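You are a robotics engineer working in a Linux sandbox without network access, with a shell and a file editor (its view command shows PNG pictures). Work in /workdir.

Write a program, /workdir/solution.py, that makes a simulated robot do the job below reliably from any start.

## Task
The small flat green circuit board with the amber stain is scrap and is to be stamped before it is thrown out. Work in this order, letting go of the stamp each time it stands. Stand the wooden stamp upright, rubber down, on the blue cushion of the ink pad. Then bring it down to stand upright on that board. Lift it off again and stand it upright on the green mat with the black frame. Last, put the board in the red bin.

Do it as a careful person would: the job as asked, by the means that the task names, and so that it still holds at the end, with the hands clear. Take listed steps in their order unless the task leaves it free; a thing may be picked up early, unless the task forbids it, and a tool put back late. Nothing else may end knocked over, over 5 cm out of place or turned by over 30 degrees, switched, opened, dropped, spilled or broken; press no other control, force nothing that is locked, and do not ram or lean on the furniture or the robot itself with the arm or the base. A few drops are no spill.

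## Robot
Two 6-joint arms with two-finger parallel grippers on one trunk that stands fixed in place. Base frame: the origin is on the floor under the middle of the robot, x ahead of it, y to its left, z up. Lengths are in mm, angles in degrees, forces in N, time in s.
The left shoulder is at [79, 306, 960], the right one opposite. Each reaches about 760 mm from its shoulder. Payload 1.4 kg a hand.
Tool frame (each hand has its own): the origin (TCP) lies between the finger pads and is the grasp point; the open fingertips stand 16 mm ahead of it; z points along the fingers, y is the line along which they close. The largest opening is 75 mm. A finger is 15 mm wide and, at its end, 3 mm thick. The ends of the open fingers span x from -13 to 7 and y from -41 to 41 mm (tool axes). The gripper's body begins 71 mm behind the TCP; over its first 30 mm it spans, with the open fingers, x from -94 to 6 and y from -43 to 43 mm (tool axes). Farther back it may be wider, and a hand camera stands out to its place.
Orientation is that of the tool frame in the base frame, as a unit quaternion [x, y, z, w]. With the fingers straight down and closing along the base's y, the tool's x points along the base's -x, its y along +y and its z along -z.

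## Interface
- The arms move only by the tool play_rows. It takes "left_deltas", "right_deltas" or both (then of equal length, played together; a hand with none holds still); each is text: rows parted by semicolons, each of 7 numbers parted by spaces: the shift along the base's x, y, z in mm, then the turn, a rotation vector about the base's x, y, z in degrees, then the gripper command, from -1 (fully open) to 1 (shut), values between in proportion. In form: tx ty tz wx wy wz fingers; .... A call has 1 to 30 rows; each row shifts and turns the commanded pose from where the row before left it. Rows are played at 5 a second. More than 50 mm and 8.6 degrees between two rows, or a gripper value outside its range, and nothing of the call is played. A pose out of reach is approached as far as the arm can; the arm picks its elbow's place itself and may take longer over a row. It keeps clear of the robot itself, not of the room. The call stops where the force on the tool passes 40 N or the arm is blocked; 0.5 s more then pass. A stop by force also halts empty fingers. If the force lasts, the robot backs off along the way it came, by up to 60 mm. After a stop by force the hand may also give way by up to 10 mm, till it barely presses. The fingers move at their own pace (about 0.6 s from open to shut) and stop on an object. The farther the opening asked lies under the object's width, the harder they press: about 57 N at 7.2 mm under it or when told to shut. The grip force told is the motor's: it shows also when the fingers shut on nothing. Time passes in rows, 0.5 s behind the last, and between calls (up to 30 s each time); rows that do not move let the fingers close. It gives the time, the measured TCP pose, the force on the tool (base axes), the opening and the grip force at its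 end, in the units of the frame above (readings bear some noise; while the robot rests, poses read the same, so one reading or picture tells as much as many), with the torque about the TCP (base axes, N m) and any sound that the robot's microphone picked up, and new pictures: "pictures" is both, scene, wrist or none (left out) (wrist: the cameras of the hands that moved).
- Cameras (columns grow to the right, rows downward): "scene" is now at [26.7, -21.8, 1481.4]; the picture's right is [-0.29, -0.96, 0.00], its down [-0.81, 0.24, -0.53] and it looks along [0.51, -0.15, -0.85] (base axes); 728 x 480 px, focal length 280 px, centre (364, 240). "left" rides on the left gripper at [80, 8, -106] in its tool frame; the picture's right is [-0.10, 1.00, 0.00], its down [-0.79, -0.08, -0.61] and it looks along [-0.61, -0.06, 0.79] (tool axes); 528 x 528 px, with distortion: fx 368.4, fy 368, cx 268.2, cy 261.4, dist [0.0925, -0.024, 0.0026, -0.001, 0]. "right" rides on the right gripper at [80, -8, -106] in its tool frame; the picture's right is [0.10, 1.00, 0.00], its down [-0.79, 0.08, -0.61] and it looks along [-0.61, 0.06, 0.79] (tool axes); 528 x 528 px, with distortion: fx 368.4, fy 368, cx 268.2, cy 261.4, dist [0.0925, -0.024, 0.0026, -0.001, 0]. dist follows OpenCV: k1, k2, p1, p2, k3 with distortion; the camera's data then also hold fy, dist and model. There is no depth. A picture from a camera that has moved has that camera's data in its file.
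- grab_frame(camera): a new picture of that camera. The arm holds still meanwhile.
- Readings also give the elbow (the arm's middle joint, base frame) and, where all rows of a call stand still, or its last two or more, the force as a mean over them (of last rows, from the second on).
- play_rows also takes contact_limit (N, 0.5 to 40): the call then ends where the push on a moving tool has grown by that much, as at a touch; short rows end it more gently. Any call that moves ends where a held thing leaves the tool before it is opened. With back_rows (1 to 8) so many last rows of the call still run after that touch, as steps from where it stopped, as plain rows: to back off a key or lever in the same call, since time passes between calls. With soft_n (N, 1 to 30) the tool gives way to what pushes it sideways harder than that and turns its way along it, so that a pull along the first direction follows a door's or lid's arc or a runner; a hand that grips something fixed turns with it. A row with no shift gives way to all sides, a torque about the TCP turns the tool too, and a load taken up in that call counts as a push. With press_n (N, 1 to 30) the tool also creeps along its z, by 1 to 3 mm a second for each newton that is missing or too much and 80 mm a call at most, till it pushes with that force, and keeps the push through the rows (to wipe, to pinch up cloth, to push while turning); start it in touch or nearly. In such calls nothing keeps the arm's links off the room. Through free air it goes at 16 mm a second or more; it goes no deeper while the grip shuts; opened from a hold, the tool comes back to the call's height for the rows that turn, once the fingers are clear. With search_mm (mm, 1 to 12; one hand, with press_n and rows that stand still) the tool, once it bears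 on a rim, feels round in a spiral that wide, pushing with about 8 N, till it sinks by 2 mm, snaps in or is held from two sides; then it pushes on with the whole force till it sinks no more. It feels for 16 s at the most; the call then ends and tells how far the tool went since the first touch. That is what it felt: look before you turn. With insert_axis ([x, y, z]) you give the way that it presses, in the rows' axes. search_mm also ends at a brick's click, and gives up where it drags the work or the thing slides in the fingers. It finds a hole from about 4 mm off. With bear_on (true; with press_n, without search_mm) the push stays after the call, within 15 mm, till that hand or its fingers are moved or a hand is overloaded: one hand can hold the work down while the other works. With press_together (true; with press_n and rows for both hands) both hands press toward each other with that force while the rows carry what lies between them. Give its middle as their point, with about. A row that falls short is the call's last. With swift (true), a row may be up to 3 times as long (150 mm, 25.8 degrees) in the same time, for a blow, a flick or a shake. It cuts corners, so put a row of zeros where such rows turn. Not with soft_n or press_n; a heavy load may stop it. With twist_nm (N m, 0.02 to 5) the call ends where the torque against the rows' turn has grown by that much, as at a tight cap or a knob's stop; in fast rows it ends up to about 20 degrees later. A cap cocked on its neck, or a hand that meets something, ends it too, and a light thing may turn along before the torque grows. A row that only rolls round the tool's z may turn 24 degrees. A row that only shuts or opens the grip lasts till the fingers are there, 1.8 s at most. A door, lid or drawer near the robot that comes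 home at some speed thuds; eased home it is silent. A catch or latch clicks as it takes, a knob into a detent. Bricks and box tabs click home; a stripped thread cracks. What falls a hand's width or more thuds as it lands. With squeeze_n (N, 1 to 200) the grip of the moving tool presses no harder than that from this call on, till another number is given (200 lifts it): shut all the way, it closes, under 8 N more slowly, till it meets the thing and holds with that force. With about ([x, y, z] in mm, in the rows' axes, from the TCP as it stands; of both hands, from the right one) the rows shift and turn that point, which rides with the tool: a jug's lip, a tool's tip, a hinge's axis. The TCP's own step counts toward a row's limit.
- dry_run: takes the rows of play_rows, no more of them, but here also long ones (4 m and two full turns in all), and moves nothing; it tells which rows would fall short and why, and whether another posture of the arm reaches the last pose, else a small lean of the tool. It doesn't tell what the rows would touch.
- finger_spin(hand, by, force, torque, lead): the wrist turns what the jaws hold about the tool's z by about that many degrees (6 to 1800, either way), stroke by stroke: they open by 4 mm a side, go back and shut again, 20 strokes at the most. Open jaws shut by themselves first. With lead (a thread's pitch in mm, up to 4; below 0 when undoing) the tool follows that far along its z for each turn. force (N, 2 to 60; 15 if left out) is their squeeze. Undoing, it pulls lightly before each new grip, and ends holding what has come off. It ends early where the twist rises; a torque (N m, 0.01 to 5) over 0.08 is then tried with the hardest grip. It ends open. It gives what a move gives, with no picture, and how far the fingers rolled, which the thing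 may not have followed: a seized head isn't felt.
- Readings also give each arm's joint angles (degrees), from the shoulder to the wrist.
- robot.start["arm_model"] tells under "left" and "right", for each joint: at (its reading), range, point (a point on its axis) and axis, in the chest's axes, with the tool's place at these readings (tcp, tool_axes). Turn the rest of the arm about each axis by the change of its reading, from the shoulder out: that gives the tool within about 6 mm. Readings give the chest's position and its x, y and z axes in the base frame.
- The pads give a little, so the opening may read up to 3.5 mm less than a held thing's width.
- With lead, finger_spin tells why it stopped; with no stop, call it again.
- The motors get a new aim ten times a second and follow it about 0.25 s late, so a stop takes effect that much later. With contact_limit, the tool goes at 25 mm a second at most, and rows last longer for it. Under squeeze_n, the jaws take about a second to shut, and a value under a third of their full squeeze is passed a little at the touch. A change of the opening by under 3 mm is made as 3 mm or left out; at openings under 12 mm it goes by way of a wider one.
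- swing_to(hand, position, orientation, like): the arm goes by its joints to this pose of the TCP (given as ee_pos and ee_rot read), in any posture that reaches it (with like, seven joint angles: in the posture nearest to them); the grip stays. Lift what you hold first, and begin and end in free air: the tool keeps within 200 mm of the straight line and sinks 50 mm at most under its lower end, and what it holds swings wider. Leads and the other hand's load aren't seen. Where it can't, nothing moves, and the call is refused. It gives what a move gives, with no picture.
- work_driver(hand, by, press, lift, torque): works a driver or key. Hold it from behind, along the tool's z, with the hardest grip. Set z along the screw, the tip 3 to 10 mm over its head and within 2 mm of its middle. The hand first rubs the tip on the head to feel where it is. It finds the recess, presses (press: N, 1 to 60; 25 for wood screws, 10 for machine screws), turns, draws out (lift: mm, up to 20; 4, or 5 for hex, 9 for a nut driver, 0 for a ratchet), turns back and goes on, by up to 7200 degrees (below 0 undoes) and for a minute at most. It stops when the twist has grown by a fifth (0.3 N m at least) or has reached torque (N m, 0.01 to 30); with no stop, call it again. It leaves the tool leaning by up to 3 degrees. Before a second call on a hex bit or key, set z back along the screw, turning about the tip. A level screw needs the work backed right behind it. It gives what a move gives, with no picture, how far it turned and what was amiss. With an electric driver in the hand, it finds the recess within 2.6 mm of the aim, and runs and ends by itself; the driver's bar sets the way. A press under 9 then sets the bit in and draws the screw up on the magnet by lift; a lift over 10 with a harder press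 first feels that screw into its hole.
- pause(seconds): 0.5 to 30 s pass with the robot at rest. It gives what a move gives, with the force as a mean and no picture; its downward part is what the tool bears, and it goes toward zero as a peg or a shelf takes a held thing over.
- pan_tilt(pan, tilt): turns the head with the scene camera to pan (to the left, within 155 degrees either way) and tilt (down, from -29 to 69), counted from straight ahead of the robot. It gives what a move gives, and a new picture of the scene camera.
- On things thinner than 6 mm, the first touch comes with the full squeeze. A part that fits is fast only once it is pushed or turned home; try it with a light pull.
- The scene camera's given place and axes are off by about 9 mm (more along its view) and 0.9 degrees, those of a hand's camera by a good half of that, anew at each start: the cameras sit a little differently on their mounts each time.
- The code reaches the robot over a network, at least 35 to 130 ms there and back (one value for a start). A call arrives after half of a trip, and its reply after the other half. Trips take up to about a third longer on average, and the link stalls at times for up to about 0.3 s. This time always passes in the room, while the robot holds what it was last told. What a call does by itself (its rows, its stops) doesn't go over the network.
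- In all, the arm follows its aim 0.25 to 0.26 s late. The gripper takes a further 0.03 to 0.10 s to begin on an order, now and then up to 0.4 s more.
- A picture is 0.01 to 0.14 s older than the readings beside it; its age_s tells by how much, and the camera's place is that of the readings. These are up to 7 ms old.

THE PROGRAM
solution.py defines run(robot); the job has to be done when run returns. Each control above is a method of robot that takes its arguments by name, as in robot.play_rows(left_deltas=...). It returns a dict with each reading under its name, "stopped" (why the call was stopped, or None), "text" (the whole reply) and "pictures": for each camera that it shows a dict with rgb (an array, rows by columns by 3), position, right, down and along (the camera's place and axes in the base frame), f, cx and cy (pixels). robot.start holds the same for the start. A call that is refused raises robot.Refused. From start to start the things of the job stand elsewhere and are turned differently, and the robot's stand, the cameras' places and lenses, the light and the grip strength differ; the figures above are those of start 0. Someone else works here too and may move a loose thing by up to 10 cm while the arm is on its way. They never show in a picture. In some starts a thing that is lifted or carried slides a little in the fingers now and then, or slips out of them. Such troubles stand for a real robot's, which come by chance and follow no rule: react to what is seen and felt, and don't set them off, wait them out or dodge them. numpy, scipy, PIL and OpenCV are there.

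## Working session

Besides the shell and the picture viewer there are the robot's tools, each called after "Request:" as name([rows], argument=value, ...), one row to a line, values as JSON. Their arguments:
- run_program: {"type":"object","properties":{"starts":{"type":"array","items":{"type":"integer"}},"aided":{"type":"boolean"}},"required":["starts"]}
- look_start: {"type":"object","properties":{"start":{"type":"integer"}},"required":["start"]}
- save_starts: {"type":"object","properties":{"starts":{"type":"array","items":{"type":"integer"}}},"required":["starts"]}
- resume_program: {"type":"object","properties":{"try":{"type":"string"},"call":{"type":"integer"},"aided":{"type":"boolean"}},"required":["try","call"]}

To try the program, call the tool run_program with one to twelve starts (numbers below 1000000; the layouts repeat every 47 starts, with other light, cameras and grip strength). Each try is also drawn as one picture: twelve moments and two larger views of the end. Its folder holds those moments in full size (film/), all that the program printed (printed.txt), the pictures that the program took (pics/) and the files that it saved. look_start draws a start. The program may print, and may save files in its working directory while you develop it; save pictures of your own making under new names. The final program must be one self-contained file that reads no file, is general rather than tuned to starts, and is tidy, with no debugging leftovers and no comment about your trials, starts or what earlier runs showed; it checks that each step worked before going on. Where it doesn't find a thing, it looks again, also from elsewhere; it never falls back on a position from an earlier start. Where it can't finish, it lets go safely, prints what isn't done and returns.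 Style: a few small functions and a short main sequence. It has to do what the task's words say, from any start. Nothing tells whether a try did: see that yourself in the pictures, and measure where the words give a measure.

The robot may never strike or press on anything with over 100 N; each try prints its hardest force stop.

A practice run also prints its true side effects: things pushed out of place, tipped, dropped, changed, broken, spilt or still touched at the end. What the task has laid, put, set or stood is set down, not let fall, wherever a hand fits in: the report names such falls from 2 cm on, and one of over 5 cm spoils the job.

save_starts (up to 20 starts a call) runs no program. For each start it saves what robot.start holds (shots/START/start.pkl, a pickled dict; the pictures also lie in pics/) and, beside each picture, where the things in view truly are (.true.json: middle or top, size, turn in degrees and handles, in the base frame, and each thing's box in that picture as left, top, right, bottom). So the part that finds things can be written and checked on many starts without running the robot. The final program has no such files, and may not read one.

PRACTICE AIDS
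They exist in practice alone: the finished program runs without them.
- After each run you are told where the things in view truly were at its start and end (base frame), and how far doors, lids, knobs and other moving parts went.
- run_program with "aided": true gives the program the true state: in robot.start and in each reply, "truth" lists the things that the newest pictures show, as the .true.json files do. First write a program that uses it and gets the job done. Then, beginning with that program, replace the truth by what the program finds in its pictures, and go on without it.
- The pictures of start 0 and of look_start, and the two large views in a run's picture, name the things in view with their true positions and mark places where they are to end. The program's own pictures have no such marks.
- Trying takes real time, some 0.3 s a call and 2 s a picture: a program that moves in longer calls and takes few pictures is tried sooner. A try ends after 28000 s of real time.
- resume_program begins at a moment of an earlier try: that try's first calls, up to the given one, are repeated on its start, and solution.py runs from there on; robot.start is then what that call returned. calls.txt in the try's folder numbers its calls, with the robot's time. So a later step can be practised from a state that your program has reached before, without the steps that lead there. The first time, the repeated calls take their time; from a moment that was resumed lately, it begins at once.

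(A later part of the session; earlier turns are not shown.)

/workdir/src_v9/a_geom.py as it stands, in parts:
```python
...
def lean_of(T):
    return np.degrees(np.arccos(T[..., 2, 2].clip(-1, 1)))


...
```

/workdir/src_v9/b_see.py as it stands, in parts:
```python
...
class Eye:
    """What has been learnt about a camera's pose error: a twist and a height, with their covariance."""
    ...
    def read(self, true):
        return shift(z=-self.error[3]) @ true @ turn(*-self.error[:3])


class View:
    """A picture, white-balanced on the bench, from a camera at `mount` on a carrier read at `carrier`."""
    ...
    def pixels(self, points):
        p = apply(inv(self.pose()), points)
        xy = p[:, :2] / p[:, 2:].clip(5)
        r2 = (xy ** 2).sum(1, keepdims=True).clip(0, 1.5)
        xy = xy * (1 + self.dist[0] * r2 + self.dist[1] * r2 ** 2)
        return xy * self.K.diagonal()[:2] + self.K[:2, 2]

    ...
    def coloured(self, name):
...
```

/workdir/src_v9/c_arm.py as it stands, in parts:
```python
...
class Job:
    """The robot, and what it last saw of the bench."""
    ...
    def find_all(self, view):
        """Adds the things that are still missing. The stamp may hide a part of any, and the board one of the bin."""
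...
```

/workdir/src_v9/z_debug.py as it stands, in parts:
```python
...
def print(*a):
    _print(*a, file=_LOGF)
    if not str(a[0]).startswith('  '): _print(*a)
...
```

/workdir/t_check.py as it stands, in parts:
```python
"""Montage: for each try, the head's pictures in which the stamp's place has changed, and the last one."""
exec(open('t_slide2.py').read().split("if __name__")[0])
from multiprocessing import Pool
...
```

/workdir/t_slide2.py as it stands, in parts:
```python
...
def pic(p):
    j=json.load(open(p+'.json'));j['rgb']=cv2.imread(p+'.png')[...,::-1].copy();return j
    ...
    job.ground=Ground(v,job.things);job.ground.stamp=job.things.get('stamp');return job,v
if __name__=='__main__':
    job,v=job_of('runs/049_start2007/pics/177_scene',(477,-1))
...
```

View /tmp/m.png

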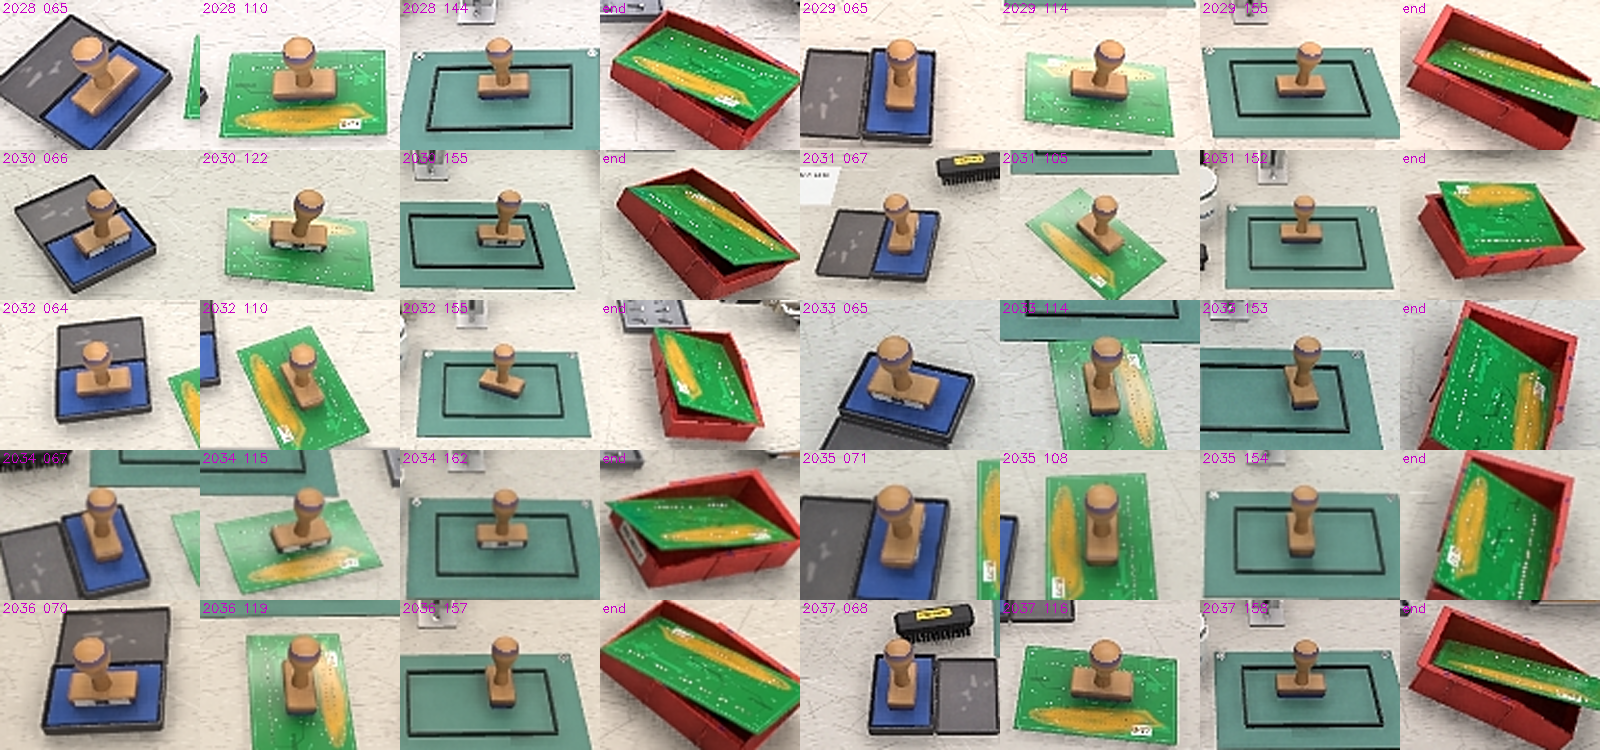

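Request:
run_program(starts=[2038,2039,2040,2041,2042,2043,2044,2045,2046,2047])

```text
start 2038: the program ran to its end; ended at 355 s after 226 calls; force stops 0; side effects: none; picture: runs/053_start2038/film.png
truly, at the start (base frame, mm): rubber stamp middle [493.0, 205.0, 924.0], turned 8.0 degrees; ink pad top [373.0, 60.0, 899.0], turned -113.0 degrees; freshly soldered board middle [479.0, -188.0, 887.0], turned -89.0 degrees; cleaning jig middle [690.0, -200.0, 889.0], turned -90.0 degrees; red reject bin middle [411.0, -501.0, 907.0], turned 175.0 degrees; ink pad middle [406.0, 46.0, 893.0], turned -113.0 degrees; route card middle [620.0, 250.0, 886.0], turned -90.0 degrees; antistatic brush middle [577.0, 30.0, 902.0], turned -80.0 degrees; grey screw dish middle [660.0, -430.0, 892.0], turned -90.0 degrees; hexagon socket middle [655.0, -531.0, 916.0], turned to 0.0 degrees (shut 0.0, open 360.0); driver spindle middle [655.0, -555.0, 916.0], slid to -0.0 (shut 0.0, open 8.0)
truly, at the end (base frame, mm): rubber stamp middle [701.0, -190.0, 927.0], turned 90.0 degrees; ink pad top [373.0, 60.0, 899.0], turned -113.0 degrees; freshly soldered board middle [423.0, -502.0, 924.0], turned 173.0 degrees; cleaning jig middle [690.0, -200.0, 889.0], turned -90.0 degrees; red reject bin middle [423.0, -507.0, 907.0], turned 171.0 degrees
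truly, parts that move: hexagon socket turns from 0 (shut) to 360 (open) degrees: 0 at the start, 0 to 0 on the way, 0 at the end; driver spindle slides from 0 (shut) to 8 (open) mm: -0 at the start, -0 to -0 on the way, -0 at the end; conveyor main switch turns from -45 (shut) to 45 (open) degrees: 45 at the start, 45 to 45 on the way, 45 at the end; red stop button slides from 0 (shut) to 4 (open) mm: -0 at the start, -0 to -0 on the way, -0 at the end; blue return button slides from 0 (shut) to 4 (open) mm: -0 at the start, -0 to -0 on the way, -0 at the end; green send button slides from 0 (shut) to 4 (open) mm: -0 at the start, -0 to -0 on the way, -0 at the end; bowl feeder switch turns from -12 (shut) to 12 (open) degrees: -12 at the start, -12 to -12 on the way, -12 at the end; feed rate dial turns from -45 (shut) to 45 (open) degrees: -45 at the start, -45 to -45 on the way, -45 at the end
Done.

start 2039: the program ran to its end; ended at 346 s after 215 calls; force stops 0; side effects: none; picture: runs/053_start2039/film.png
truly, at the start (base frame, mm): rubber stamp middle [501.0, 381.0, 924.0], turned 108.0 degrees; ink pad top [426.0, 242.0, 899.0], turned 107.0 degrees; freshly soldered board middle [392.0, -9.0, 887.0], turned 80.0 degrees; cleaning jig middle [690.0, -100.0, 889.0], turned -90.0 degrees; red reject bin top [495.0, -326.0, 888.0], turned -66.0 degrees; ink pad middle [391.0, 232.0, 893.0], turned 107.0 degrees; red reject bin middle [496.0, -327.0, 907.0], turned -66.0 degrees; route card middle [620.0, 350.0, 886.0], turned -90.0 degrees; hexagon socket middle [655.0, -431.0, 916.0], turned to 0.0 degrees (shut 0.0, open 360.0); grey screw dish middle [660.0, -330.0, 892.0], turned -90.0 degrees; driver spindle middle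 [655.0, -455.0, 916.0], slid to -0.0 (shut 0.0, open 8.0); antistatic brush middle [640.0, 221.0, 902.0], turned -80.0 degrees; amber standoff driver middle [673.0, -570.0, 913.0], turned -180.0 degrees
truly, at the end (base frame, mm): rubber stamp middle [704.0, -103.0, 927.0], turned 90.0 degrees; ink pad top [426.0, 242.0, 899.0], turned 107.0 degrees; freshly soldered board middle [485.0, -317.0, 924.0], turned 115.0 degrees; cleaning jig middle [690.0, -100.0, 889.0], turned -90.0 degrees; red reject bin middle [495.0, -330.0, 907.0], turned -67.0 degrees; ink pad middle [391.0, 232.0, 893.0], turned 107.0 degrees
truly, parts that move: hexagon socket turns from 0 (shut) to 360 (open) degrees: 0 at the start, 0 to 0 on the way, 0 at the end; driver spindle slides from 0 (shut) to 8 (open) mm: -0 at the start, -0 to -0 on the way, -0 at the end; blue return button slides from 0 (shut) to 4 (open) mm: -0 at the start, -0 to -0 on the way, -0 at the end; conveyor main switch turns from -45 (shut) to 45 (open) degrees: 45 at the start, 45 to 45 on the way, 45 at the end; red stop button slides from 0 (shut) to 4 (open) mm: -0 at the start, -0 to -0 on the way, -0 at the end; green send button slides from 0 (shut) to 4 (open) mm: -0 at the start, -0 to -0 on the way, -0 at the end; bowl feeder switch turns from -12 (shut) to 12 (open) degrees: -12 at the start, -12 to -12 on the way, -12 at the end; feed rate dial turns from -45 (shut) to 45 (open) degrees: -45 at the start, -45 to -45 on the way, -45 at the end
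Done.

start 2040: the program ran to its end; ended at 329 s after 218 calls; force stops 0; side effects: none; picture: runs/053_start2040/film.png
truly, at the start (base frame, mm): rubber stamp middle [371.0, 218.0, 924.0], turned -77.0 degrees; ink pad top [420.0, 84.0, 899.0], turned 95.0 degrees; freshly soldered board middle [465.0, -94.0, 887.0], turned 167.0 degrees; cleaning jig middle [690.0, -200.0, 889.0], turned -90.0 degrees; red reject bin top [402.0, -330.0, 888.0], turned 122.0 degrees; red reject bin middle [401.0, -329.0, 907.0], turned 122.0 degrees; ink pad middle [384.0, 81.0, 893.0], turned 95.0 degrees; route card middle [620.0, 250.0, 886.0], turned -90.0 degrees; antistatic brush middle [640.0, 104.0, 902.0], turned -80.0 degrees; steel screw middle [637.0, -409.0, 891.0], turned -53.0 degrees; hexagon socket middle [655.0, -531.0, 916.0], turned to 0.0 degrees (shut 0.0, open 360.0); driver spindle middle [655.0, -555.0, 916.0], slid to -0.0 (shut 0.0, open 8.0); steel screw middle [658.0, -409.0, 891.0], turned -29.0 degrees; grey screw dish middle [660.0, -430.0, 892.0], turned -90.0 degrees
truly, at the end (base frame, mm): rubber stamp middle [698.0, -191.0, 927.0], turned -2.0 degrees; ink pad top [420.0, 84.0, 899.0], turned 95.0 degrees; freshly soldered board middle [413.0, -330.0, 924.0], turned 123.0 degrees; cleaning jig middle [690.0, -200.0, 889.0], turned -90.0 degrees; red reject bin middle [417.0, -329.0, 907.0], turned 123.0 degrees
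truly, parts that move: hexagon socket turns from 0 (shut) to 360 (open) degrees: 0 at the start, 0 to 0 on the way, 0 at the end; driver spindle slides from 0 (shut) to 8 (open) mm: -0 at the start, -0 to -0 on the way, -0 at the end; conveyor main switch turns from -45 (shut) to 45 (open) degrees: 45 at the start, 45 to 45 on the way, 45 at the end; green send button slides from 0 (shut) to 4 (open) mm: -0 at the start, -0 to -0 on the way, -0 at the end; red stop button slides from 0 (shut) to 4 (open) mm: -0 at the start, -0 to -0 on the way, -0 at the end; blue return button slides from 0 (shut) to 4 (open) mm: -0 at the start, -0 to -0 on the way, -0 at the end; feed rate dial turns from -45 (shut) to 45 (open) degrees: -45 at the start, -45 to -45 on the way, -45 at the end; bowl feeder switch turns from -12 (shut) to 12 (open) degrees: -12 at the start, -12 to -12 on the way, -12 at the end
Done.

start 2041: the program ran to its end; ended at 361 s after 220 calls; force stops 0; side effects: none; picture: runs/053_start2041/film.png
truly, at the start (base frame, mm): rubber stamp middle [533.0, 341.0, 924.0], turned 140.0 degrees; ink pad top [427.0, 159.0, 899.0], turned -177.0 degrees; freshly soldered board middle [489.0, -25.0, 887.0], turned 176.0 degrees; cleaning jig middle [690.0, -100.0, 889.0], turned -90.0 degrees; red reject bin top [425.0, -261.0, 888.0], turned -100.0 degrees; ink pad middle [429.0, 123.0, 893.0], turned -177.0 degrees; red reject bin middle [425.0, -262.0, 907.0], turned -100.0 degrees; route card middle [620.0, 350.0, 886.0], turned -90.0 degrees; antistatic brush middle [640.0, 216.0, 902.0], turned -80.0 degrees; driver spindle middle [655.0, -455.0, 916.0], slid to -0.0 (shut 0.0, open 8.0); hexagon socket middle [655.0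, -431.0, 916.0], turned to 0.0 degrees (shut 0.0, open 360.0); steel screw middle [636.0, -345.0, 891.0], turned -41.0 degrees
truly, at the end (base frame, mm): rubber stamp middle [702.0, -100.0, 927.0], turned 178.0 degrees; ink pad top [427.0, 159.0, 899.0], turned -177.0 degrees; freshly soldered board middle [434.0, -246.0, 924.0], turned 82.0 degrees; cleaning jig middle [690.0, -100.0, 889.0], turned -90.0 degrees; red reject bin middle [433.0, -266.0, 907.0], turned -98.0 degrees
truly, parts that move: driver spindle slides from 0 (shut) to 8 (open) mm: -0 at the start, -0 to -0 on the way, -0 at the end; hexagon socket turns from 0 (shut) to 360 (open) degrees: 0 at the start, 0 to 0 on the way, 0 at the end; conveyor main switch turns from -45 (shut) to 45 (open) degrees: 45 at the start, 45 to 45 on the way, 45 at the end; blue return button slides from 0 (shut) to 4 (open) mm: -0 at the start, -0 to -0 on the way, -0 at the end; red stop button slides from 0 (shut) to 4 (open) mm: -0 at the start, -0 to -0 on the way, -0 at the end; green send button slides from 0 (shut) to 4 (open) mm: -0 at the start, -0 to -0 on the way, -0 at the end; bowl feeder switch turns from -12 (shut) to 12 (open) degrees: -12 at the start, -12 to -12 on the way, -12 at the end; feed rate dial turns from -45 (shut) to 45 (open) degrees: -45 at the start, -45 to -45 on the way, -45 at the end
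Done.

start 2042: the program ran to its end; ended at 386 s after 233 calls; force stops 0; side effects: none; picture: runs/053_start2042/film.png
truly, at the start (base frame, mm): rubber stamp middle [501.0, 229.0, 924.0], turned 28.0 degrees; ink pad top [404.0, 69.0, 899.0], turned -72.0 degrees; freshly soldered board middle [424.0, -81.0, 887.0], turned 174.0 degrees; cleaning jig middle [690.0, -100.0, 889.0], turned -90.0 degrees; red reject bin top [468.0, -297.0, 888.0], turned -102.0 degrees; red reject bin middle [468.0, -298.0, 907.0], turned -102.0 degrees; route card middle [620.0, 350.0, 886.0], turned -90.0 degrees; ink pad middle [439.0, 80.0, 893.0], turned -72.0 degrees; hexagon socket middle [655.0, -431.0, 916.0], turned to 0.0 degrees (shut 0.0, open 360.0); grey screw dish middle [660.0, -330.0, 892.0], turned -90.0 degrees; driver spindle middle [655.0, -455.0, 916.0], slid to -0.0 (shut 0.0, open 8.0); antistatic brush middle [580.0, 130.0, 902.0], turned -80.0 degrees; amber standoff driver middle [673.0, -570.0, 913.0], turned -180.0 degrees
truly, at the end (base frame, mm): rubber stamp middle [692.0, -97.0, 927.0], turned -2.0 degrees; ink pad top [404.0, 69.0, 899.0], turned -72.0 degrees; freshly soldered board middle [478.0, -296.0, 924.0], turned -103.0 degrees; cleaning jig middle [690.0, -100.0, 889.0], turned -90.0 degrees; red reject bin middle [482.0, -295.0, 907.0], turned -103.0 degrees
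truly, parts that move: hexagon socket turns from 0 (shut) to 360 (open) degrees: 0 at the start, 0 to 0 on the way, 0 at the end; driver spindle slides from 0 (shut) to 8 (open) mm: -0 at the start, -0 to -0 on the way, -0 at the end; conveyor main switch turns from -45 (shut) to 45 (open) degrees: 45 at the start, 45 to 45 on the way, 45 at the end; bowl feeder switch turns from -12 (shut) to 12 (open) degrees: -12 at the start, -12 to -12 on the way, -12 at the end; green send button slides from 0 (shut) to 4 (open) mm: -0 at the start, -0 to -0 on the way, -0 at the end; feed rate dial turns from -45 (shut) to 45 (open) degrees: -45 at the start, -45 to -45 on the way, -45 at the end; red stop button slides from 0 (shut) to 4 (open) mm: -0 at the start, -0 to -0 on the way, -0 at the end; blue return button slides from 0 (shut) to 4 (open) mm: -0 at the start, -0 to -0 on the way, -0 at the end
Done.

start 2043: the program ran to its end; ended at 343 s after 211 calls; force stops 0; side effects: none; picture: runs/053_start2043/film.png
truly, at the start (base frame, mm): rubber stamp middle [506.0, 328.0, 924.0], turned -35.0 degrees; ink pad top [497.0, 158.0, 899.0], turned 177.0 degrees; freshly soldered board middle [542.0, -75.0, 887.0], turned -74.0 degrees; cleaning jig middle [690.0, -100.0, 889.0], turned -90.0 degrees; red reject bin top [506.0, -295.0, 888.0], turned 53.0 degrees; red reject bin middle [507.0, -294.0, 907.0], turned 53.0 degrees; ink pad middle [495.0, 122.0, 893.0], turned 177.0 degrees; route card middle [620.0, 350.0, 886.0], turned -90.0 degrees; hexagon socket middle [655.0, -431.0, 916.0], turned to 0.0 degrees (shut 0.0, open 360.0); grey screw dish middle [660.0, -330.0, 892.0], turned -90.0 degrees; driver spindle middle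 [655.0, -455.0, 916.0], slid to -0.0 (shut 0.0, open 8.0); antistatic brush middle [640.0, 162.0, 902.0], turned -80.0 degrees; amber standoff driver middle [673.0, -570.0, 913.0], turned -180.0 degrees
truly, at the end (base frame, mm): rubber stamp middle [700.0, -94.0, 927.0], turned -89.0 degrees; ink pad top [497.0, 158.0, 899.0], turned 177.0 degrees; freshly soldered board middle [504.0, -303.0, 924.0], turned -133.0 degrees; cleaning jig middle [690.0, -100.0, 889.0], turned -90.0 degrees; red reject bin top [516.0, -296.0, 888.0], turned 52.0 degrees; red reject bin middle [517.0, -295.0, 907.0], turned 52.0 degrees
truly, parts that move: hexagon socket turns from 0 (shut) to 360 (open) degrees: 0 at the start, 0 to 0 on the way, 0 at the end; driver spindle slides from 0 (shut) to 8 (open) mm: -0 at the start, -0 to -0 on the way, -0 at the end; conveyor main switch turns from -45 (shut) to 45 (open) degrees: 45 at the start, 45 to 45 on the way, 45 at the end; bowl feeder switch turns from -12 (shut) to 12 (open) degrees: -12 at the start, -12 to -12 on the way, -12 at the end; feed rate dial turns from -45 (shut) to 45 (open) degrees: -45 at the start, -45 to -45 on the way, -45 at the end; green send button slides from 0 (shut) to 4 (open) mm: -0 at the start, -0 to -0 on the way, -0 at the end; red stop button slides from 0 (shut) to 4 (open) mm: -0 at the start, -0 to -0 on the way, -0 at the end; blue return button slides from 0 (shut) to 4 (open) mm: -0 at the start, -0 to -0 on the way, -0 at the end
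Done.

start 2044: the program ran to its end; ended at 401 s after 243 calls; force stops 0; side effects: none; picture: runs/053_start2044/film.png
truly, at the start (base frame, mm): rubber stamp middle [511.0, 280.0, 924.0], turned 134.0 degrees; ink pad top [367.0, 264.0, 899.0], turned -180.0 degrees; freshly soldered board middle [474.0, 19.0, 887.0], turned -90.0 degrees; cleaning jig middle [690.0, -150.0, 889.0], turned -90.0 degrees; red reject bin top [504.0, -351.0, 888.0], turned -123.0 degrees; ink pad middle [367.0, 228.0, 893.0], turned -180.0 degrees; red reject bin middle [503.0, -352.0, 907.0], turned -123.0 degrees; route card middle [620.0, 300.0, 886.0], turned -90.0 degrees; grey screw dish middle [660.0, -380.0, 892.0], turned -90.0 degrees; hexagon socket middle [655.0, -481.0, 916.0], turned to 0.0 degrees (shut 0.0, open 360.0); driver spindle middle [655.0, -505.0, 916.0], slid to -0.0 (shut 0.0, open 8.0); antistatic brush middle [640.0, 170.0, 902.0], turned -80.0 degrees; amber standoff driver middle [673.0, -620.0, 913.0], turned -180.0 degrees
truly, at the end (base frame, mm): rubber stamp middle [698.0, -140.0, 927.0], turned 89.0 degrees; ink pad top [367.0, 264.0, 899.0], turned -180.0 degrees; freshly soldered board middle [507.0, -350.0, 924.0], turned -128.0 degrees; cleaning jig middle [690.0, -150.0, 889.0], turned -90.0 degrees; red reject bin middle [512.0, -351.0, 907.0], turned -127.0 degrees; ink pad middle [367.0, 228.0, 893.0], turned -180.0 degrees
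truly, parts that move: hexagon socket turns from 0 (shut) to 360 (open) degrees: 0 at the start, 0 to 0 on the way, 0 at the end; driver spindle slides from 0 (shut) to 8 (open) mm: -0 at the start, -0 to -0 on the way, -0 at the end; conveyor main switch turns from -45 (shut) to 45 (open) degrees: 45 at the start, 45 to 45 on the way, 45 at the end; blue return button slides from 0 (shut) to 4 (open) mm: -0 at the start, -0 to -0 on the way, -0 at the end; red stop button slides from 0 (shut) to 4 (open) mm: -0 at the start, -0 to -0 on the way, -0 at the end; green send button slides from 0 (shut) to 4 (open) mm: -0 at the start, -0 to -0 on the way, -0 at the end; feed rate dial turns from -45 (shut) to 45 (open) degrees: -45 at the start, -45 to -45 on the way, -45 at the end; bowl feeder switch turns from -12 (shut) to 12 (open) degrees: -12 at the start, -12 to -12 on the way, -12 at the end
Setback: the board is not where it was.
Done.

start 2045: the program ran to its end; ended at 357 s after 210 calls; force stops 0; side effects: none; picture: runs/053_start2045/film.png
truly, at the start (base frame, mm): rubber stamp middle [455.0, 190.0, 924.0], turned -15.0 degrees; ink pad top [407.0, 63.0, 899.0], turned -81.0 degrees; freshly soldered board middle [389.0, -116.0, 887.0], turned -25.0 degrees; cleaning jig middle [690.0, -100.0, 889.0], turned -90.0 degrees; red reject bin top [481.0, -411.0, 888.0], turned -178.0 degrees; red reject bin middle [480.0, -411.0, 907.0], turned -178.0 degrees; route card middle [620.0, 350.0, 886.0], turned -90.0 degrees; ink pad middle [443.0, 68.0, 893.0], turned -81.0 degrees; hexagon socket middle [655.0, -431.0, 916.0], turned to 0.0 degrees (shut 0.0, open 360.0); grey screw dish middle [660.0, -330.0, 892.0], turned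 -90.0 degrees; driver spindle middle [655.0, -455.0, 916.0], slid to -0.0 (shut 0.0, open 8.0); antistatic brush middle [576.0, 130.0, 902.0], turned -80.0 degrees; amber standoff driver middle [673.0, -570.0, 913.0], turned -180.0 degrees
truly, at the end (base frame, mm): rubber stamp middle [693.0, -104.0, 927.0], turned -88.0 degrees; ink pad top [407.0, 62.0, 899.0], turned -81.0 degrees; freshly soldered board middle [482.0, -407.0, 924.0], turned 4.0 degrees; cleaning jig middle [690.0, -100.0, 889.0], turned -90.0 degrees; red reject bin middle [482.0, -413.0, 907.0], turned -178.0 degrees
truly, parts that move: hexagon socket turns from 0 (shut) to 360 (open) degrees: 0 at the start, 0 to 0 on the way, 0 at the end; driver spindle slides from 0 (shut) to 8 (open) mm: -0 at the start, -0 to -0 on the way, -0 at the end; conveyor main switch turns from -45 (shut) to 45 (open) degrees: 45 at the start, 45 to 45 on the way, 45 at the end; bowl feeder switch turns from -12 (shut) to 12 (open) degrees: -12 at the start, -12 to -12 on the way, -12 at the end; feed rate dial turns from -45 (shut) to 45 (open) degrees: -45 at the start, -45 to -45 on the way, -45 at the end; green send button slides from 0 (shut) to 4 (open) mm: -0 at the start, -0 to -0 on the way, -0 at the end; red stop button slides from 0 (shut) to 4 (open) mm: -0 at the start, -0 to -0 on the way, -0 at the end; blue return button slides from 0 (shut) to 4 (open) mm: -0 at the start, -0 to -0 on the way, -0 at the end
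Done.

start 2046: the program ran to its end; ended at 409 s after 250 calls; force stops 0; side effects: none; picture: runs/053_start2046/film.png
truly, at the start (base frame, mm): rubber stamp middle [478.0, 342.0, 924.0], turned -169.0 degrees; ink pad top [474.0, 222.0, 899.0], turned -90.0 degrees; freshly soldered board middle [501.0, 24.0, 887.0], turned -47.0 degrees; cleaning jig middle [690.0, -100.0, 889.0], turned -90.0 degrees; red reject bin top [493.0, -216.0, 888.0], turned -52.0 degrees; red reject bin middle [494.0, -217.0, 907.0], turned -52.0 degrees; ink pad middle [510.0, 222.0, 893.0], turned -90.0 degrees; route card middle [620.0, 350.0, 886.0], turned -90.0 degrees; hexagon socket middle [655.0, -431.0, 916.0], turned to 0.0 degrees (shut 0.0, open 360.0); grey screw dish middle [660.0, -330.0, 892.0], turned -90.0 degrees; driver spindle middle [655.0, -455.0, 916.0], slid to -0.0 (shut 0.0, open 8.0); antistatic brush middle [640.0, 222.0, 902.0], turned -80.0 degrees; amber standoff driver middle [673.0, -570.0, 913.0], turned -180.0 degrees
truly, at the end (base frame, mm): rubber stamp middle [703.0, -94.0, 927.0], turned -80.0 degrees; ink pad top [474.0, 222.0, 899.0], turned -90.0 degrees; freshly soldered board middle [499.0, -204.0, 924.0], turned -50.0 degrees; cleaning jig middle [690.0, -100.0, 889.0], turned -90.0 degrees
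truly, parts that move: hexagon socket turns from 0 (shut) to 360 (open) degrees: 0 at the start, 0 to 0 on the way, 0 at the end; driver spindle slides from 0 (shut) to 8 (open) mm: -0 at the start, -0 to -0 on the way, -0 at the end; feed rate dial turns from -45 (shut) to 45 (open) degrees: -45 at the start, -45 to -45 on the way, -45 at the end; bowl feeder switch turns from -12 (shut) to 12 (open) degrees: -12 at the start, -12 to -12 on the way, -12 at the end; conveyor main switch turns from -45 (shut) to 45 (open) degrees: 45 at the start, 45 to 45 on the way, 45 at the end; green send button slides from 0 (shut) to 4 (open) mm: -0 at the start, -0 to -0 on the way, -0 at the end; red stop button slides from 0 (shut) to 4 (open) mm: -0 at the start, -0 to -0 on the way, -0 at the end; blue return button slides from 0 (shut) to 4 (open) mm: -0 at the start, -0 to -0 on the way, -0 at the end
Setback: the right arm stopped: out of reach.
Done.

start 2047: the program ran to its end; ended at 453 s after 256 calls; force stops 0; side effects: none; picture: runs/053_start2047/film.png
truly, at the start (base frame, mm): rubber stamp middle [431.0, 359.0, 924.0], turned -18.0 degrees; ink pad top [460.0, 132.0, 899.0], turned -88.0 degrees; freshly soldered board middle [470.0, -194.0, 887.0], turned -4.0 degrees; cleaning jig middle [690.0, -100.0, 889.0], turned -90.0 degrees; red reject bin top [469.0, -402.0, 888.0], turned 164.0 degrees; red reject bin middle [468.0, -402.0, 907.0], turned 164.0 degrees; ink pad middle [496.0, 133.0, 893.0], turned -88.0 degrees; route card middle [620.0, 350.0, 886.0], turned -90.0 degrees; hexagon socket middle [655.0, -431.0, 916.0], turned to 0.0 degrees (shut 0.0, open 360.0); driver spindle middle [655.0, -455.0, 916.0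], slid to -0.0 (shut 0.0, open 8.0); grey screw dish middle [660.0, -330.0, 892.0], turned -90.0 degrees; antistatic brush middle [615.0, 130.0, 902.0], turned -80.0 degrees; amber standoff driver middle [673.0, -570.0, 913.0], turned -180.0 degrees
truly, at the end (base frame, mm): rubber stamp middle [685.0, -106.0, 927.0], turned 178.0 degrees; ink pad top [460.0, 132.0, 899.0], turned -88.0 degrees; freshly soldered board middle [473.0, -409.0, 924.0], turned -17.0 degrees; cleaning jig middle [690.0, -100.0, 889.0], turned -90.0 degrees; red reject bin middle [474.0, -413.0, 907.0], turned 163.0 degrees
truly, parts that move: hexagon socket turns from 0 (shut) to 360 (open) degrees: 0 at the start, 0 to 0 on the way, 0 at the end; driver spindle slides from 0 (shut) to 8 (open) mm: -0 at the start, -0 to -0 on the way, -0 at the end; conveyor main switch turns from -45 (shut) to 45 (open) degrees: 45 at the start, 45 to 45 on the way, 45 at the end; bowl feeder switch turns from -12 (shut) to 12 (open) degrees: -12 at the start, -12 to -12 on the way, -12 at the end; feed rate dial turns from -45 (shut) to 45 (open) degrees: -45 at the start, -45 to -45 on the way, -45 at the end; red stop button slides from 0 (shut) to 4 (open) mm: -0 at the start, -0 to -0 on the way, -0 at the end; blue return button slides from 0 (shut) to 4 (open) mm: -0 at the start, -0 to -0 on the way, -0 at the end; green send button slides from 0 (shut) to 4 (open) mm: -0 at the start, -0 to -0 on the way, -0 at the end
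Setback: no grip takes the stamp to the mat.
Done.
```

```bash
cd /workdir; export OMP_NUM_THREADS=1 OPENBLAS_NUM_THREADS=1; python t_check.py 053 | cut -c1-200; for s in 2046 2047; do ls runs/053_start$s/pics | grep png | tr '\n' ' ' | sed 's/.png//g'; echo; done
```

```text
runs/053_start2038 ['bench', 'cushion 5', 'board 28', 'mat 28'] Done.
runs/053_start2039 ['bench', 'cushion 14', 'board 32', 'mat 23'] Done.
runs/053_start2040 ['bench', 'cushion 14', 'board 30', 'mat 18'] Done.
runs/053_start2041 ['bench', 'cushion 11', 'board 31', 'mat 13'] Done.
runs/053_start2042 ['bench', 'cushion 13', 'board 32', 'mat 15'] Done.
runs/053_start2043 ['bench', 'cushion 14', 'board 32', 'mat 29'] Done.
runs/053_start2044 ['bench', 'cushion 12', 'board 33', 'mat 31'] Setback: the board is not where it was. | Done.
runs/053_start2045 ['bench', 'cushion 12', 'board 32', 'mat 35'] Done.
runs/053_start2046 ['bench', 'cushion 14', 'board 34', 'mat 18'] Setback: the right arm stopped: out of reach. | Done.
runs/053_start2047 ['bench', 'cushion 3', 'board 32', 'mat 11'] Setback: no grip takes the stamp to the mat. | Done.
000_left 000_right 000_scene 007_scene 012_left 015_left 019_left 023_scene 024_scene 028_left 030_left 034_left 039_left 043_left 047_left 050_left 053_left 068_scene 069_scene 073_left 076_left 079_left 083_left 089_left 092_left 095_left 101_left 119_scene 120_scene 124_right 127_right 130_right 134_right 136_right 139_right 141_right 145_right 152_right 167_scene 168_scene 169_scene 172_right 176_right 180_right 193_right 198_right 210_right 214_right 217_right 228_scene 229_scene 232_right 235_right 239_right 242_right 246_scene 252_scene 255_right 258_right 283_scene 284_scene 
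000_left 000_right 000_scene 007_scene 011_left 014_left 018_left 022_scene 023_scene 027_left 029_left 033_left 037_left 041_left 044_left 049_left 063_scene 064_scene 065_scene 066_scene 070_right 073_right 077_right 080_right 083_right 088_right 092_right 096_right 099_right 103_right 116_scene 117_scene 118_scene 119_scene 122_right 125_right 128_right 131_right 135_right 140_right 160_scene 161_scene 162_scene 163_scene 164_scene 167_right 170_right 176_right 188_right 193_right 206_right 209_right 213_right 216_scene 222_scene 225_right 228_right 244_scene 245_scene 246_scene 247_scene 248_scene 249_scene 252_left 255_left 260_right 264_scene 265_scene 266_scene 267_scene 268_scene 271_left 274_left 279_right 285_scene 286_scene 287_scene 
```

View /tmp/m.png

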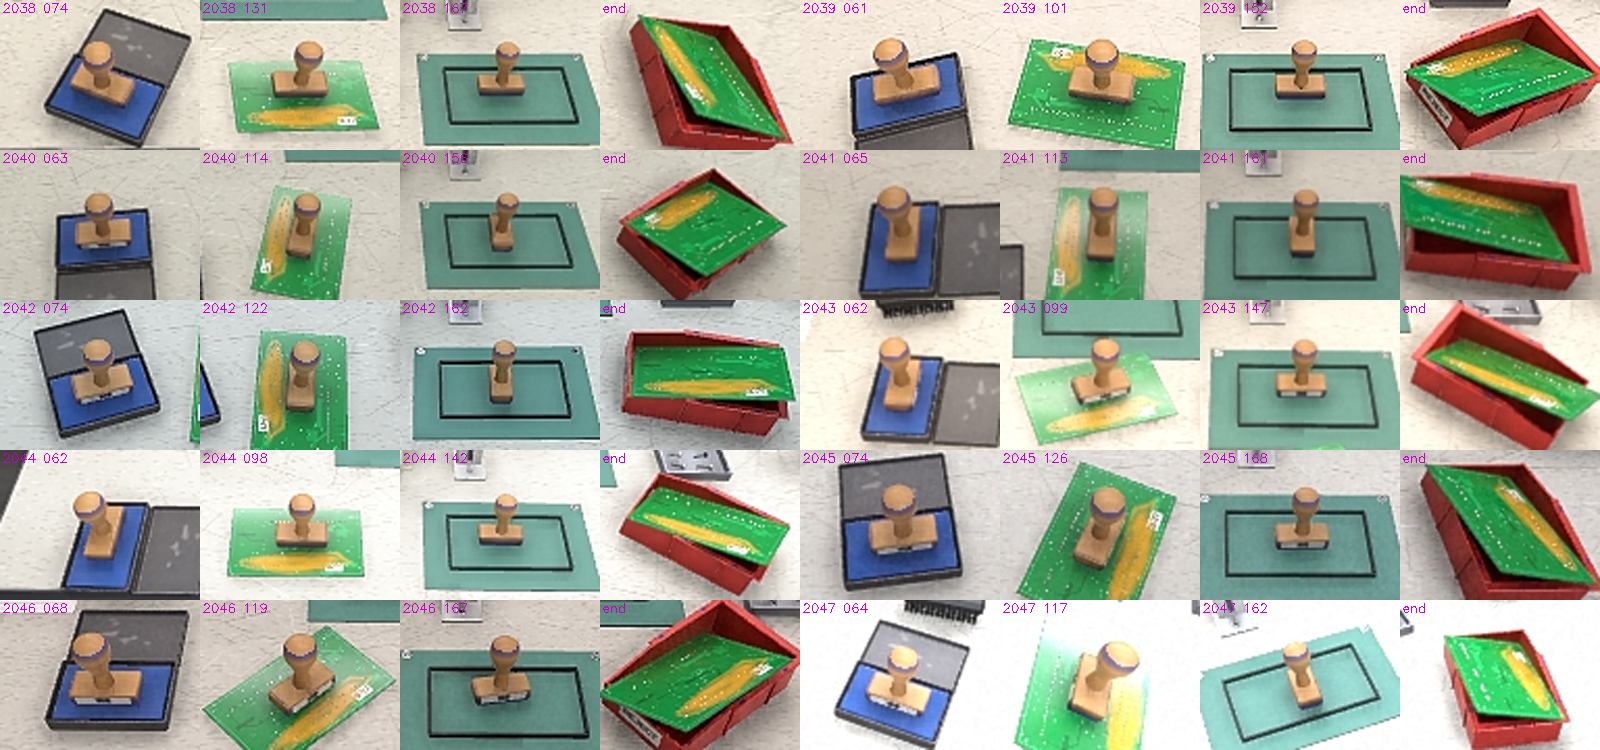

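```bash
cd /workdir; cat > t_dbg.py <<'EOF'
exec(open('t_slide2.py').read().split("if __name__")[0])
d=f'runs/{sys.argv[1]}/pics/';tiles=[]
for n in sys.argv[2:]:
    P=pic(d+n+'_scene');v=View(P,Eye(.1,.1));job=Job.__new__(Job);job.things={};job.find_all(v)
    print(n,{k:(T[:3,3].round(),int(lean_of(T))) for k,T in job.things.items()})
    m=v.coloured('stamp');ys,xs=np.nonzero(m)
    c=job.things.get('stamp',job.things.get('mat'))
    if len(tiles)==0: first=None
    pts=[(685,-106,925)] if int(n)>150 else [(470,-194,925)] if int(n)>100 else [(460,132,935)]
    u,w=v.pixels(np.array(pts))[0].astype(int)
    raw=cv2.resize(P['rgb'][w-25:w+25,u-25:u+25],(250,250),interpolation=cv2.INTER_NEAREST)
    mm=cv2.resize(m[w-25:w+25,u-25:u+25].astype(np.uint8),(250,250),interpolation=cv2.INTER_NEAREST)
    o=raw.copy();cv2.drawContours(o,cv2.findContours(mm,cv2.RETR_LIST,cv2.CHAIN_APPROX_NONE)[0],-1,(255,0,255),1);cv2.putText(o,n,(3,15),0,.5,(255,0,0),1)
    tiles.append(np.vstack([raw,o]))
cv2.imwrite('/tmp/m.png',np.hstack(tiles)[...,::-1])
EOF
python t_dbg.py 053_start2047 063 116 160 161 162 245 247 | cut -c1-330
```

```text
063 {'cushion': (array([453., 123., 885.]), 0), 'board': (array([ 467., -195.,  885.]), 0), 'mat': (array([ 680., -106.,  885.]), 0), 'bin': (array([ 466., -397.,  885.]), 0)}
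116 {'cushion': (array([452., 123., 885.]), 0), 'board': (array([ 467., -195.,  885.]), 0), 'mat': (array([680., -98., 885.]), 0), 'bin': (array([ 467., -397.,  885.]), 0)}
160 {'cushion': (array([452., 123., 885.]), 0), 'board': (array([ 467., -194.,  885.]), 0), 'mat': (array([ 681., -106.,  885.]), 0), 'bin': (array([ 466., -396.,  885.]), 0)}
161 {'cushion': (array([454., 129., 885.]), 0), 'board': (array([ 468., -188.,  885.]), 0), 'mat': (array([683., -95., 885.]), 0), 'bin': (array([ 468., -396.,  885.]), 0)}
162 {'cushion': (array([452., 118., 885.]), 0), 'board': (array([ 466., -198.,  885.]), 0), 'mat': (array([ 680., -110.,  885.]), 0), 'bin': (array([ 465., -400.,  885.]), 0), 'stamp': (array([ 669., -111.,  888.]), 0)}
245 {'cushion': (array([452., 123., 885.]), 0), 'board': (array([ 503., -433.,  885.]), 0), 'mat': (array([ 681., -106.,  885.]), 0)}
247 {'cushion': (array([452., 117., 885.]), 0), 'board': (array([ 503., -434.,  885.]), 0), 'mat': (array([ 680., -111.,  885.]), 0)}
```

View /tmp/m.png

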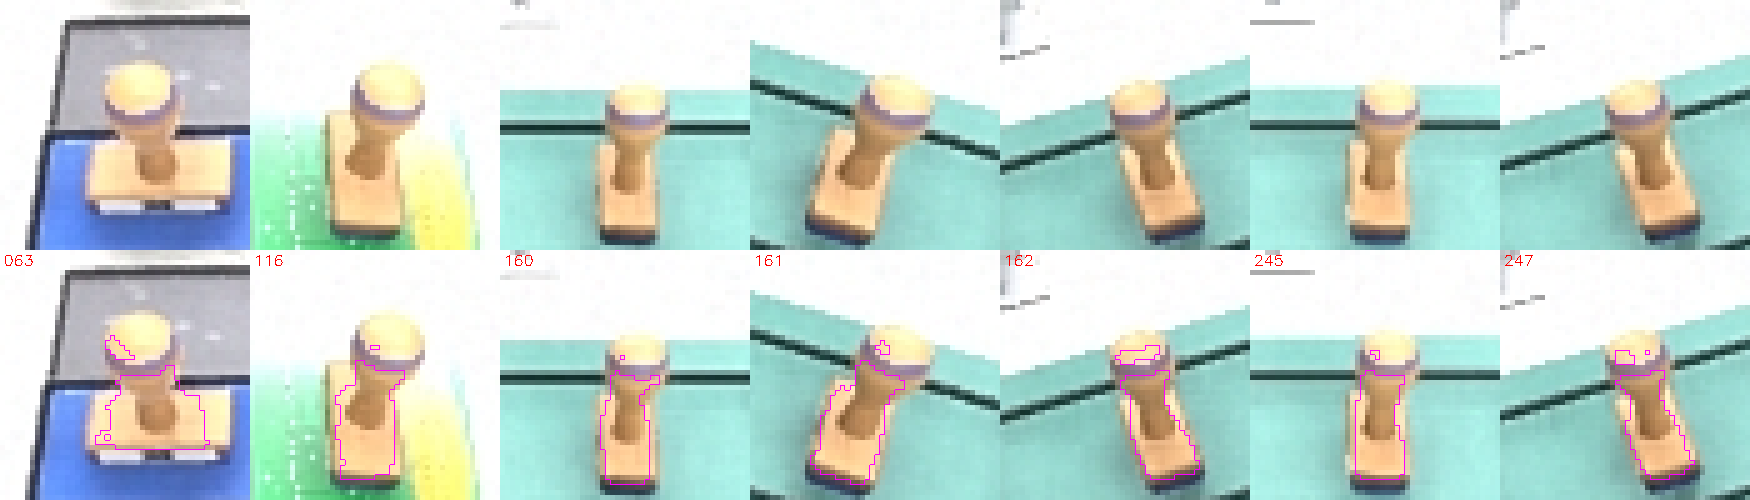

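View /workdir/runs/053_start2047/pics/245_scene.png

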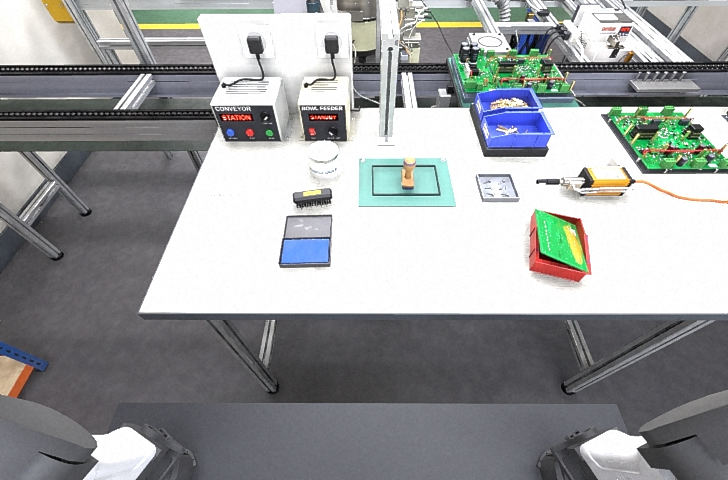

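```bash
cd /workdir; python - <<'EOF'
exec(open('t_slide2.py').read().split("if __name__")[0])
np.set_printoptions(precision=2,linewidth=220)
P=pic('runs/053_start2047/pics/245_scene');v=View(P,Eye(.1,.1))
u,w=v.pixels(np.array([(685,-106,925)]))[0].astype(int)
for r in range(w-16,w+20,2): print(r-w,[tuple(int(x) for x in P['rgb'][r,c]) for c in (u-1,u+2,u+5)],[ (int(v.hsv[r,c,0]),round(float(v.hsv[r,c,1]),2),round(float(v.hsv[r,c,2]),2)) for c in (u-1,u+2,u+5)])
print(P['rgb'][w+22,u],P['rgb'][280,400])
L=[]
for d in sorted(glob.glob('runs/*_start*')):
    f=d+'/pics/007_scene.png'
    im=cv2.imread(f)
    if im is None: continue
    L.append((round(float((im.min(2)>250).mean()),3),round(float((im[...,2]>250).mean()),3),d[5:]))
for i in list(range(60))+list(range(1000,1100)):
    im=cv2.imread(f'shots/{i}/pics/000_scene.png');L.append((round(float((im.min(2)>250).mean()),3),round(float((im[...,2]>250).mean()),3),f'shot{i}'))
print(len(L));print(sorted(L)[::-1][:30])
EOF
```

```text
-16 [(254, 253, 253), (255, 255, 255), (252, 253, 253)] [(304, 0.0, 1.0), (133, 0.0, 1.0), (172, 0.0, 1.0)]
-14 [(255, 255, 255), (253, 255, 254), (255, 255, 255)] [(243, 0.0, 1.0), (132, 0.0, 1.0), (75, 0.0, 1.0)]
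-12 [(253, 253, 255), (250, 249, 250), (255, 255, 255)] [(225, 0.0, 1.0), (42, 0.0, 0.99), (31, 0.0, 1.0)]
-10 [(255, 252, 246), (255, 255, 241), (254, 254, 247)] [(50, 0.04, 1.0), (57, 0.06, 1.0), (58, 0.03, 1.0)]
-8 [(247, 238, 199), (255, 253, 205), (249, 246, 200)] [(50, 0.17, 0.98), (57, 0.19, 1.0), (57, 0.17, 0.99)]
-6 [(251, 224, 171), (254, 244, 186), (255, 248, 184)] [(40, 0.28, 0.98), (52, 0.26, 1.0), (54, 0.26, 1.0)]
-4 [(244, 214, 195), (255, 241, 189), (255, 247, 201)] [(23, 0.21, 0.86), (45, 0.24, 1.0), (47, 0.21, 0.98)]
-2 [(142, 117, 126), (163, 147, 155), (171, 151, 163)] [(353, 0.17, 0.62), (357, 0.11, 0.73), (349, 0.12, 0.74)]
0 [(198, 159, 127), (198, 165, 143), (214, 174, 145)] [(26, 0.35, 0.75), (22, 0.28, 0.78), (24, 0.29, 0.82)]
2 [(188, 147, 98), (217, 171, 117), (208, 175, 131)] [(32, 0.45, 0.74), (32, 0.45, 0.85), (35, 0.34, 0.83)]
4 [(173, 134, 91), (201, 157, 106), (218, 206, 169)] [(32, 0.45, 0.72), (32, 0.47, 0.79), (45, 0.22, 0.84)]
6 [(169, 128, 83), (192, 147, 97), (234, 223, 186)] [(31, 0.48, 0.71), (31, 0.48, 0.77), (49, 0.19, 0.9)]
8 [(172, 128, 80), (203, 155, 103), (246, 232, 195)] [(31, 0.52, 0.69), (31, 0.49, 0.8), (47, 0.19, 0.92)]
10 [(173, 127, 83), (196, 149, 97), (252, 231, 194)] [(30, 0.54, 0.66), (31, 0.5, 0.77), (40, 0.23, 0.93)]
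12 [(166, 116, 69), (185, 137, 88), (240, 210, 171)] [(29, 0.51, 0.75), (29, 0.49, 0.8), (35, 0.27, 0.92)]
14 [(255, 201, 149), (250, 194, 142), (247, 209, 166)] [(29, 0.42, 0.99), (29, 0.43, 0.97), (32, 0.32, 0.94)]
16 [(255, 203, 145), (252, 195, 141), (255, 214, 166)] [(31, 0.43, 1.0), (29, 0.44, 0.99), (33, 0.34, 0.97)]
18 [(255, 206, 151), (255, 207, 151), (254, 216, 165)] [(31, 0.4, 0.99), (32, 0.4, 1.0), (35, 0.33, 0.97)]
[55 62 81] [255 255 255]
352
[(0.277, 0.302, 'shot47'), (0.259, 0.278, '053_start2047'), (0.186, 0.193, '040_start130'), (0.105, 0.129, '020_start27'), (0.088, 0.114, 'shot27'), (0.078, 0.158, 'shot1057'), (0.074, 0.141, 'shot1098'), (0.073, 0.089, 'shot5'), (0.068, 0.163, 'shot1050'), (0.06, 0.114, 'shot46'), (0.057, 0.136, '035_start104'), (0.057, 0.121, 'shot1042'), (0.056, 0.096, '033_start93'), (0.052, 0.153, 'shot38'), (0.049, 0.118, '034_start99'), (0.035, 0.181, '027_start38'), (0.034, 0.181, '032_start38'), (0.028, 0.104, '052_start2028'), (0.028, 0.043, '025_start5'), (0.028, 0.043, '018_start5'), (0.028, 0.037, '049_start2004'), (0.027, 0.154, 'shot31'), (0.027, 0.075, 'shot1058'), (0.027, 0.072, 'shot1021'), (0.027, 0.03, '025_start6'), (0.027, 0.03, '018_start6'), (0.026, 0.105, 'shot1084'), (0.026, 0.058, 'shot37'), (0.026, 0.043, 'shot1020'), (0.026, 0.028, 'shot6')][ WARN:0@0.575] global loadsave.cpp:275 findDecoder imread_('runs/002_start1/pics/007_scene.png'): can't open/read file: check file path/integrity
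[ WARN:0@0.576] global loadsave.cpp:275 findDecoder imread_('runs/005_start1/pics/007_scene.png'): can't open/read file: check file path/integrity
[ WARN:0@0.576] global loadsave.cpp:275 findDecoder imread_('runs/006_start1/pics/007_scene.png'): can't open/read file: check file path/integrity
[ WARN:0@0.576] global loadsave.cpp:275 findDecoder imread_('runs/007_start1/pics/007_scene.png'): can't open/read file: check file path/integrity
[ WARN:0@0.576] global loadsave.cpp:275 findDecoder imread_('runs/007_start21/pics/007_scene.png'): can't open/read file: check file path/integrity
[ WARN:0@0.576] global loadsave.cpp:275 findDecoder imread_('runs/007_start24/pics/007_scene.png'): can't open/read file: check file path/integrity
[ WARN:0@0.576] global loadsave.cpp:275 findDecoder imread_('runs/008_start1/pics/007_scene.png'): can't open/read file: check file path/integrity
[ WARN:0@0.578] global loadsave.cpp:275 findDecoder imread_('runs/009_start10/pics/007_scene.png'): can't open/read file: check file path/integrity
[ WARN:0@0.578] global loadsave.cpp:275 findDecoder imread_('runs/009_start29/pics/007_scene.png'): can't open/read file: check file path/integrity
[ WARN:0@2.067] global loadsave.cpp:275 findDecoder imread_('runs/021_start31/pics/007_scene.png'): can't open/read file: check file path/integrity
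[ WARN:0@2.069] global loadsave.cpp:275 findDecoder imread_('runs/022_start26/pics/007_scene.png'): can't open/read file: check file path/integrity
[ WARN:0@2.327] global loadsave.cpp:275 findDecoder imread_('runs/024_start31/pics/007_scene.png'): can't open/read file: check file path/integrity
[ WARN:0@2.492] global loadsave.cpp:275 findDecoder imread_('runs/026_start33/pics/007_scene.png'): can't open/read file: check file path/integrity
[ WARN:0@2.775] global loadsave.cpp:275 findDecoder imread_('runs/029_start41/pics/007_scene.png'): can't open/read file: check file path/integrity
[ WARN:0@2.776] global loadsave.cpp:275 findDecoder imread_('runs/030_start39/pics/007_scene.png'): can't open/read file: check file path/integrity
[ WARN:0@2.777] global loadsave.cpp:275 findDecoder imread_('runs/031_start41/pics/007_scene.png'): can't open/read file: check file path/integrity
[ WARN:0@3.949] global loadsave.cpp:275 findDecoder imread_('runs/037_start119/pics/007_scene.png'): can't open/read file: check file path/integrity
[ WARN:0@4.523] global loadsave.cpp:275 findDecoder imread_('runs/041_start135/pics/007_scene.png'): can't open/read file: check file path/integrity
[ WARN:0@4.523] global loadsave.cpp:275 findDecoder imread_('runs/042_start135/pics/007_scene.png'): can't open/read file: check file path/integrity
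[ WARN:0@4.523] global loadsave.cpp:275 findDecoder imread_('runs/043_start135/pics/007_scene.png'): can't open/read file: check file path/integrity
```

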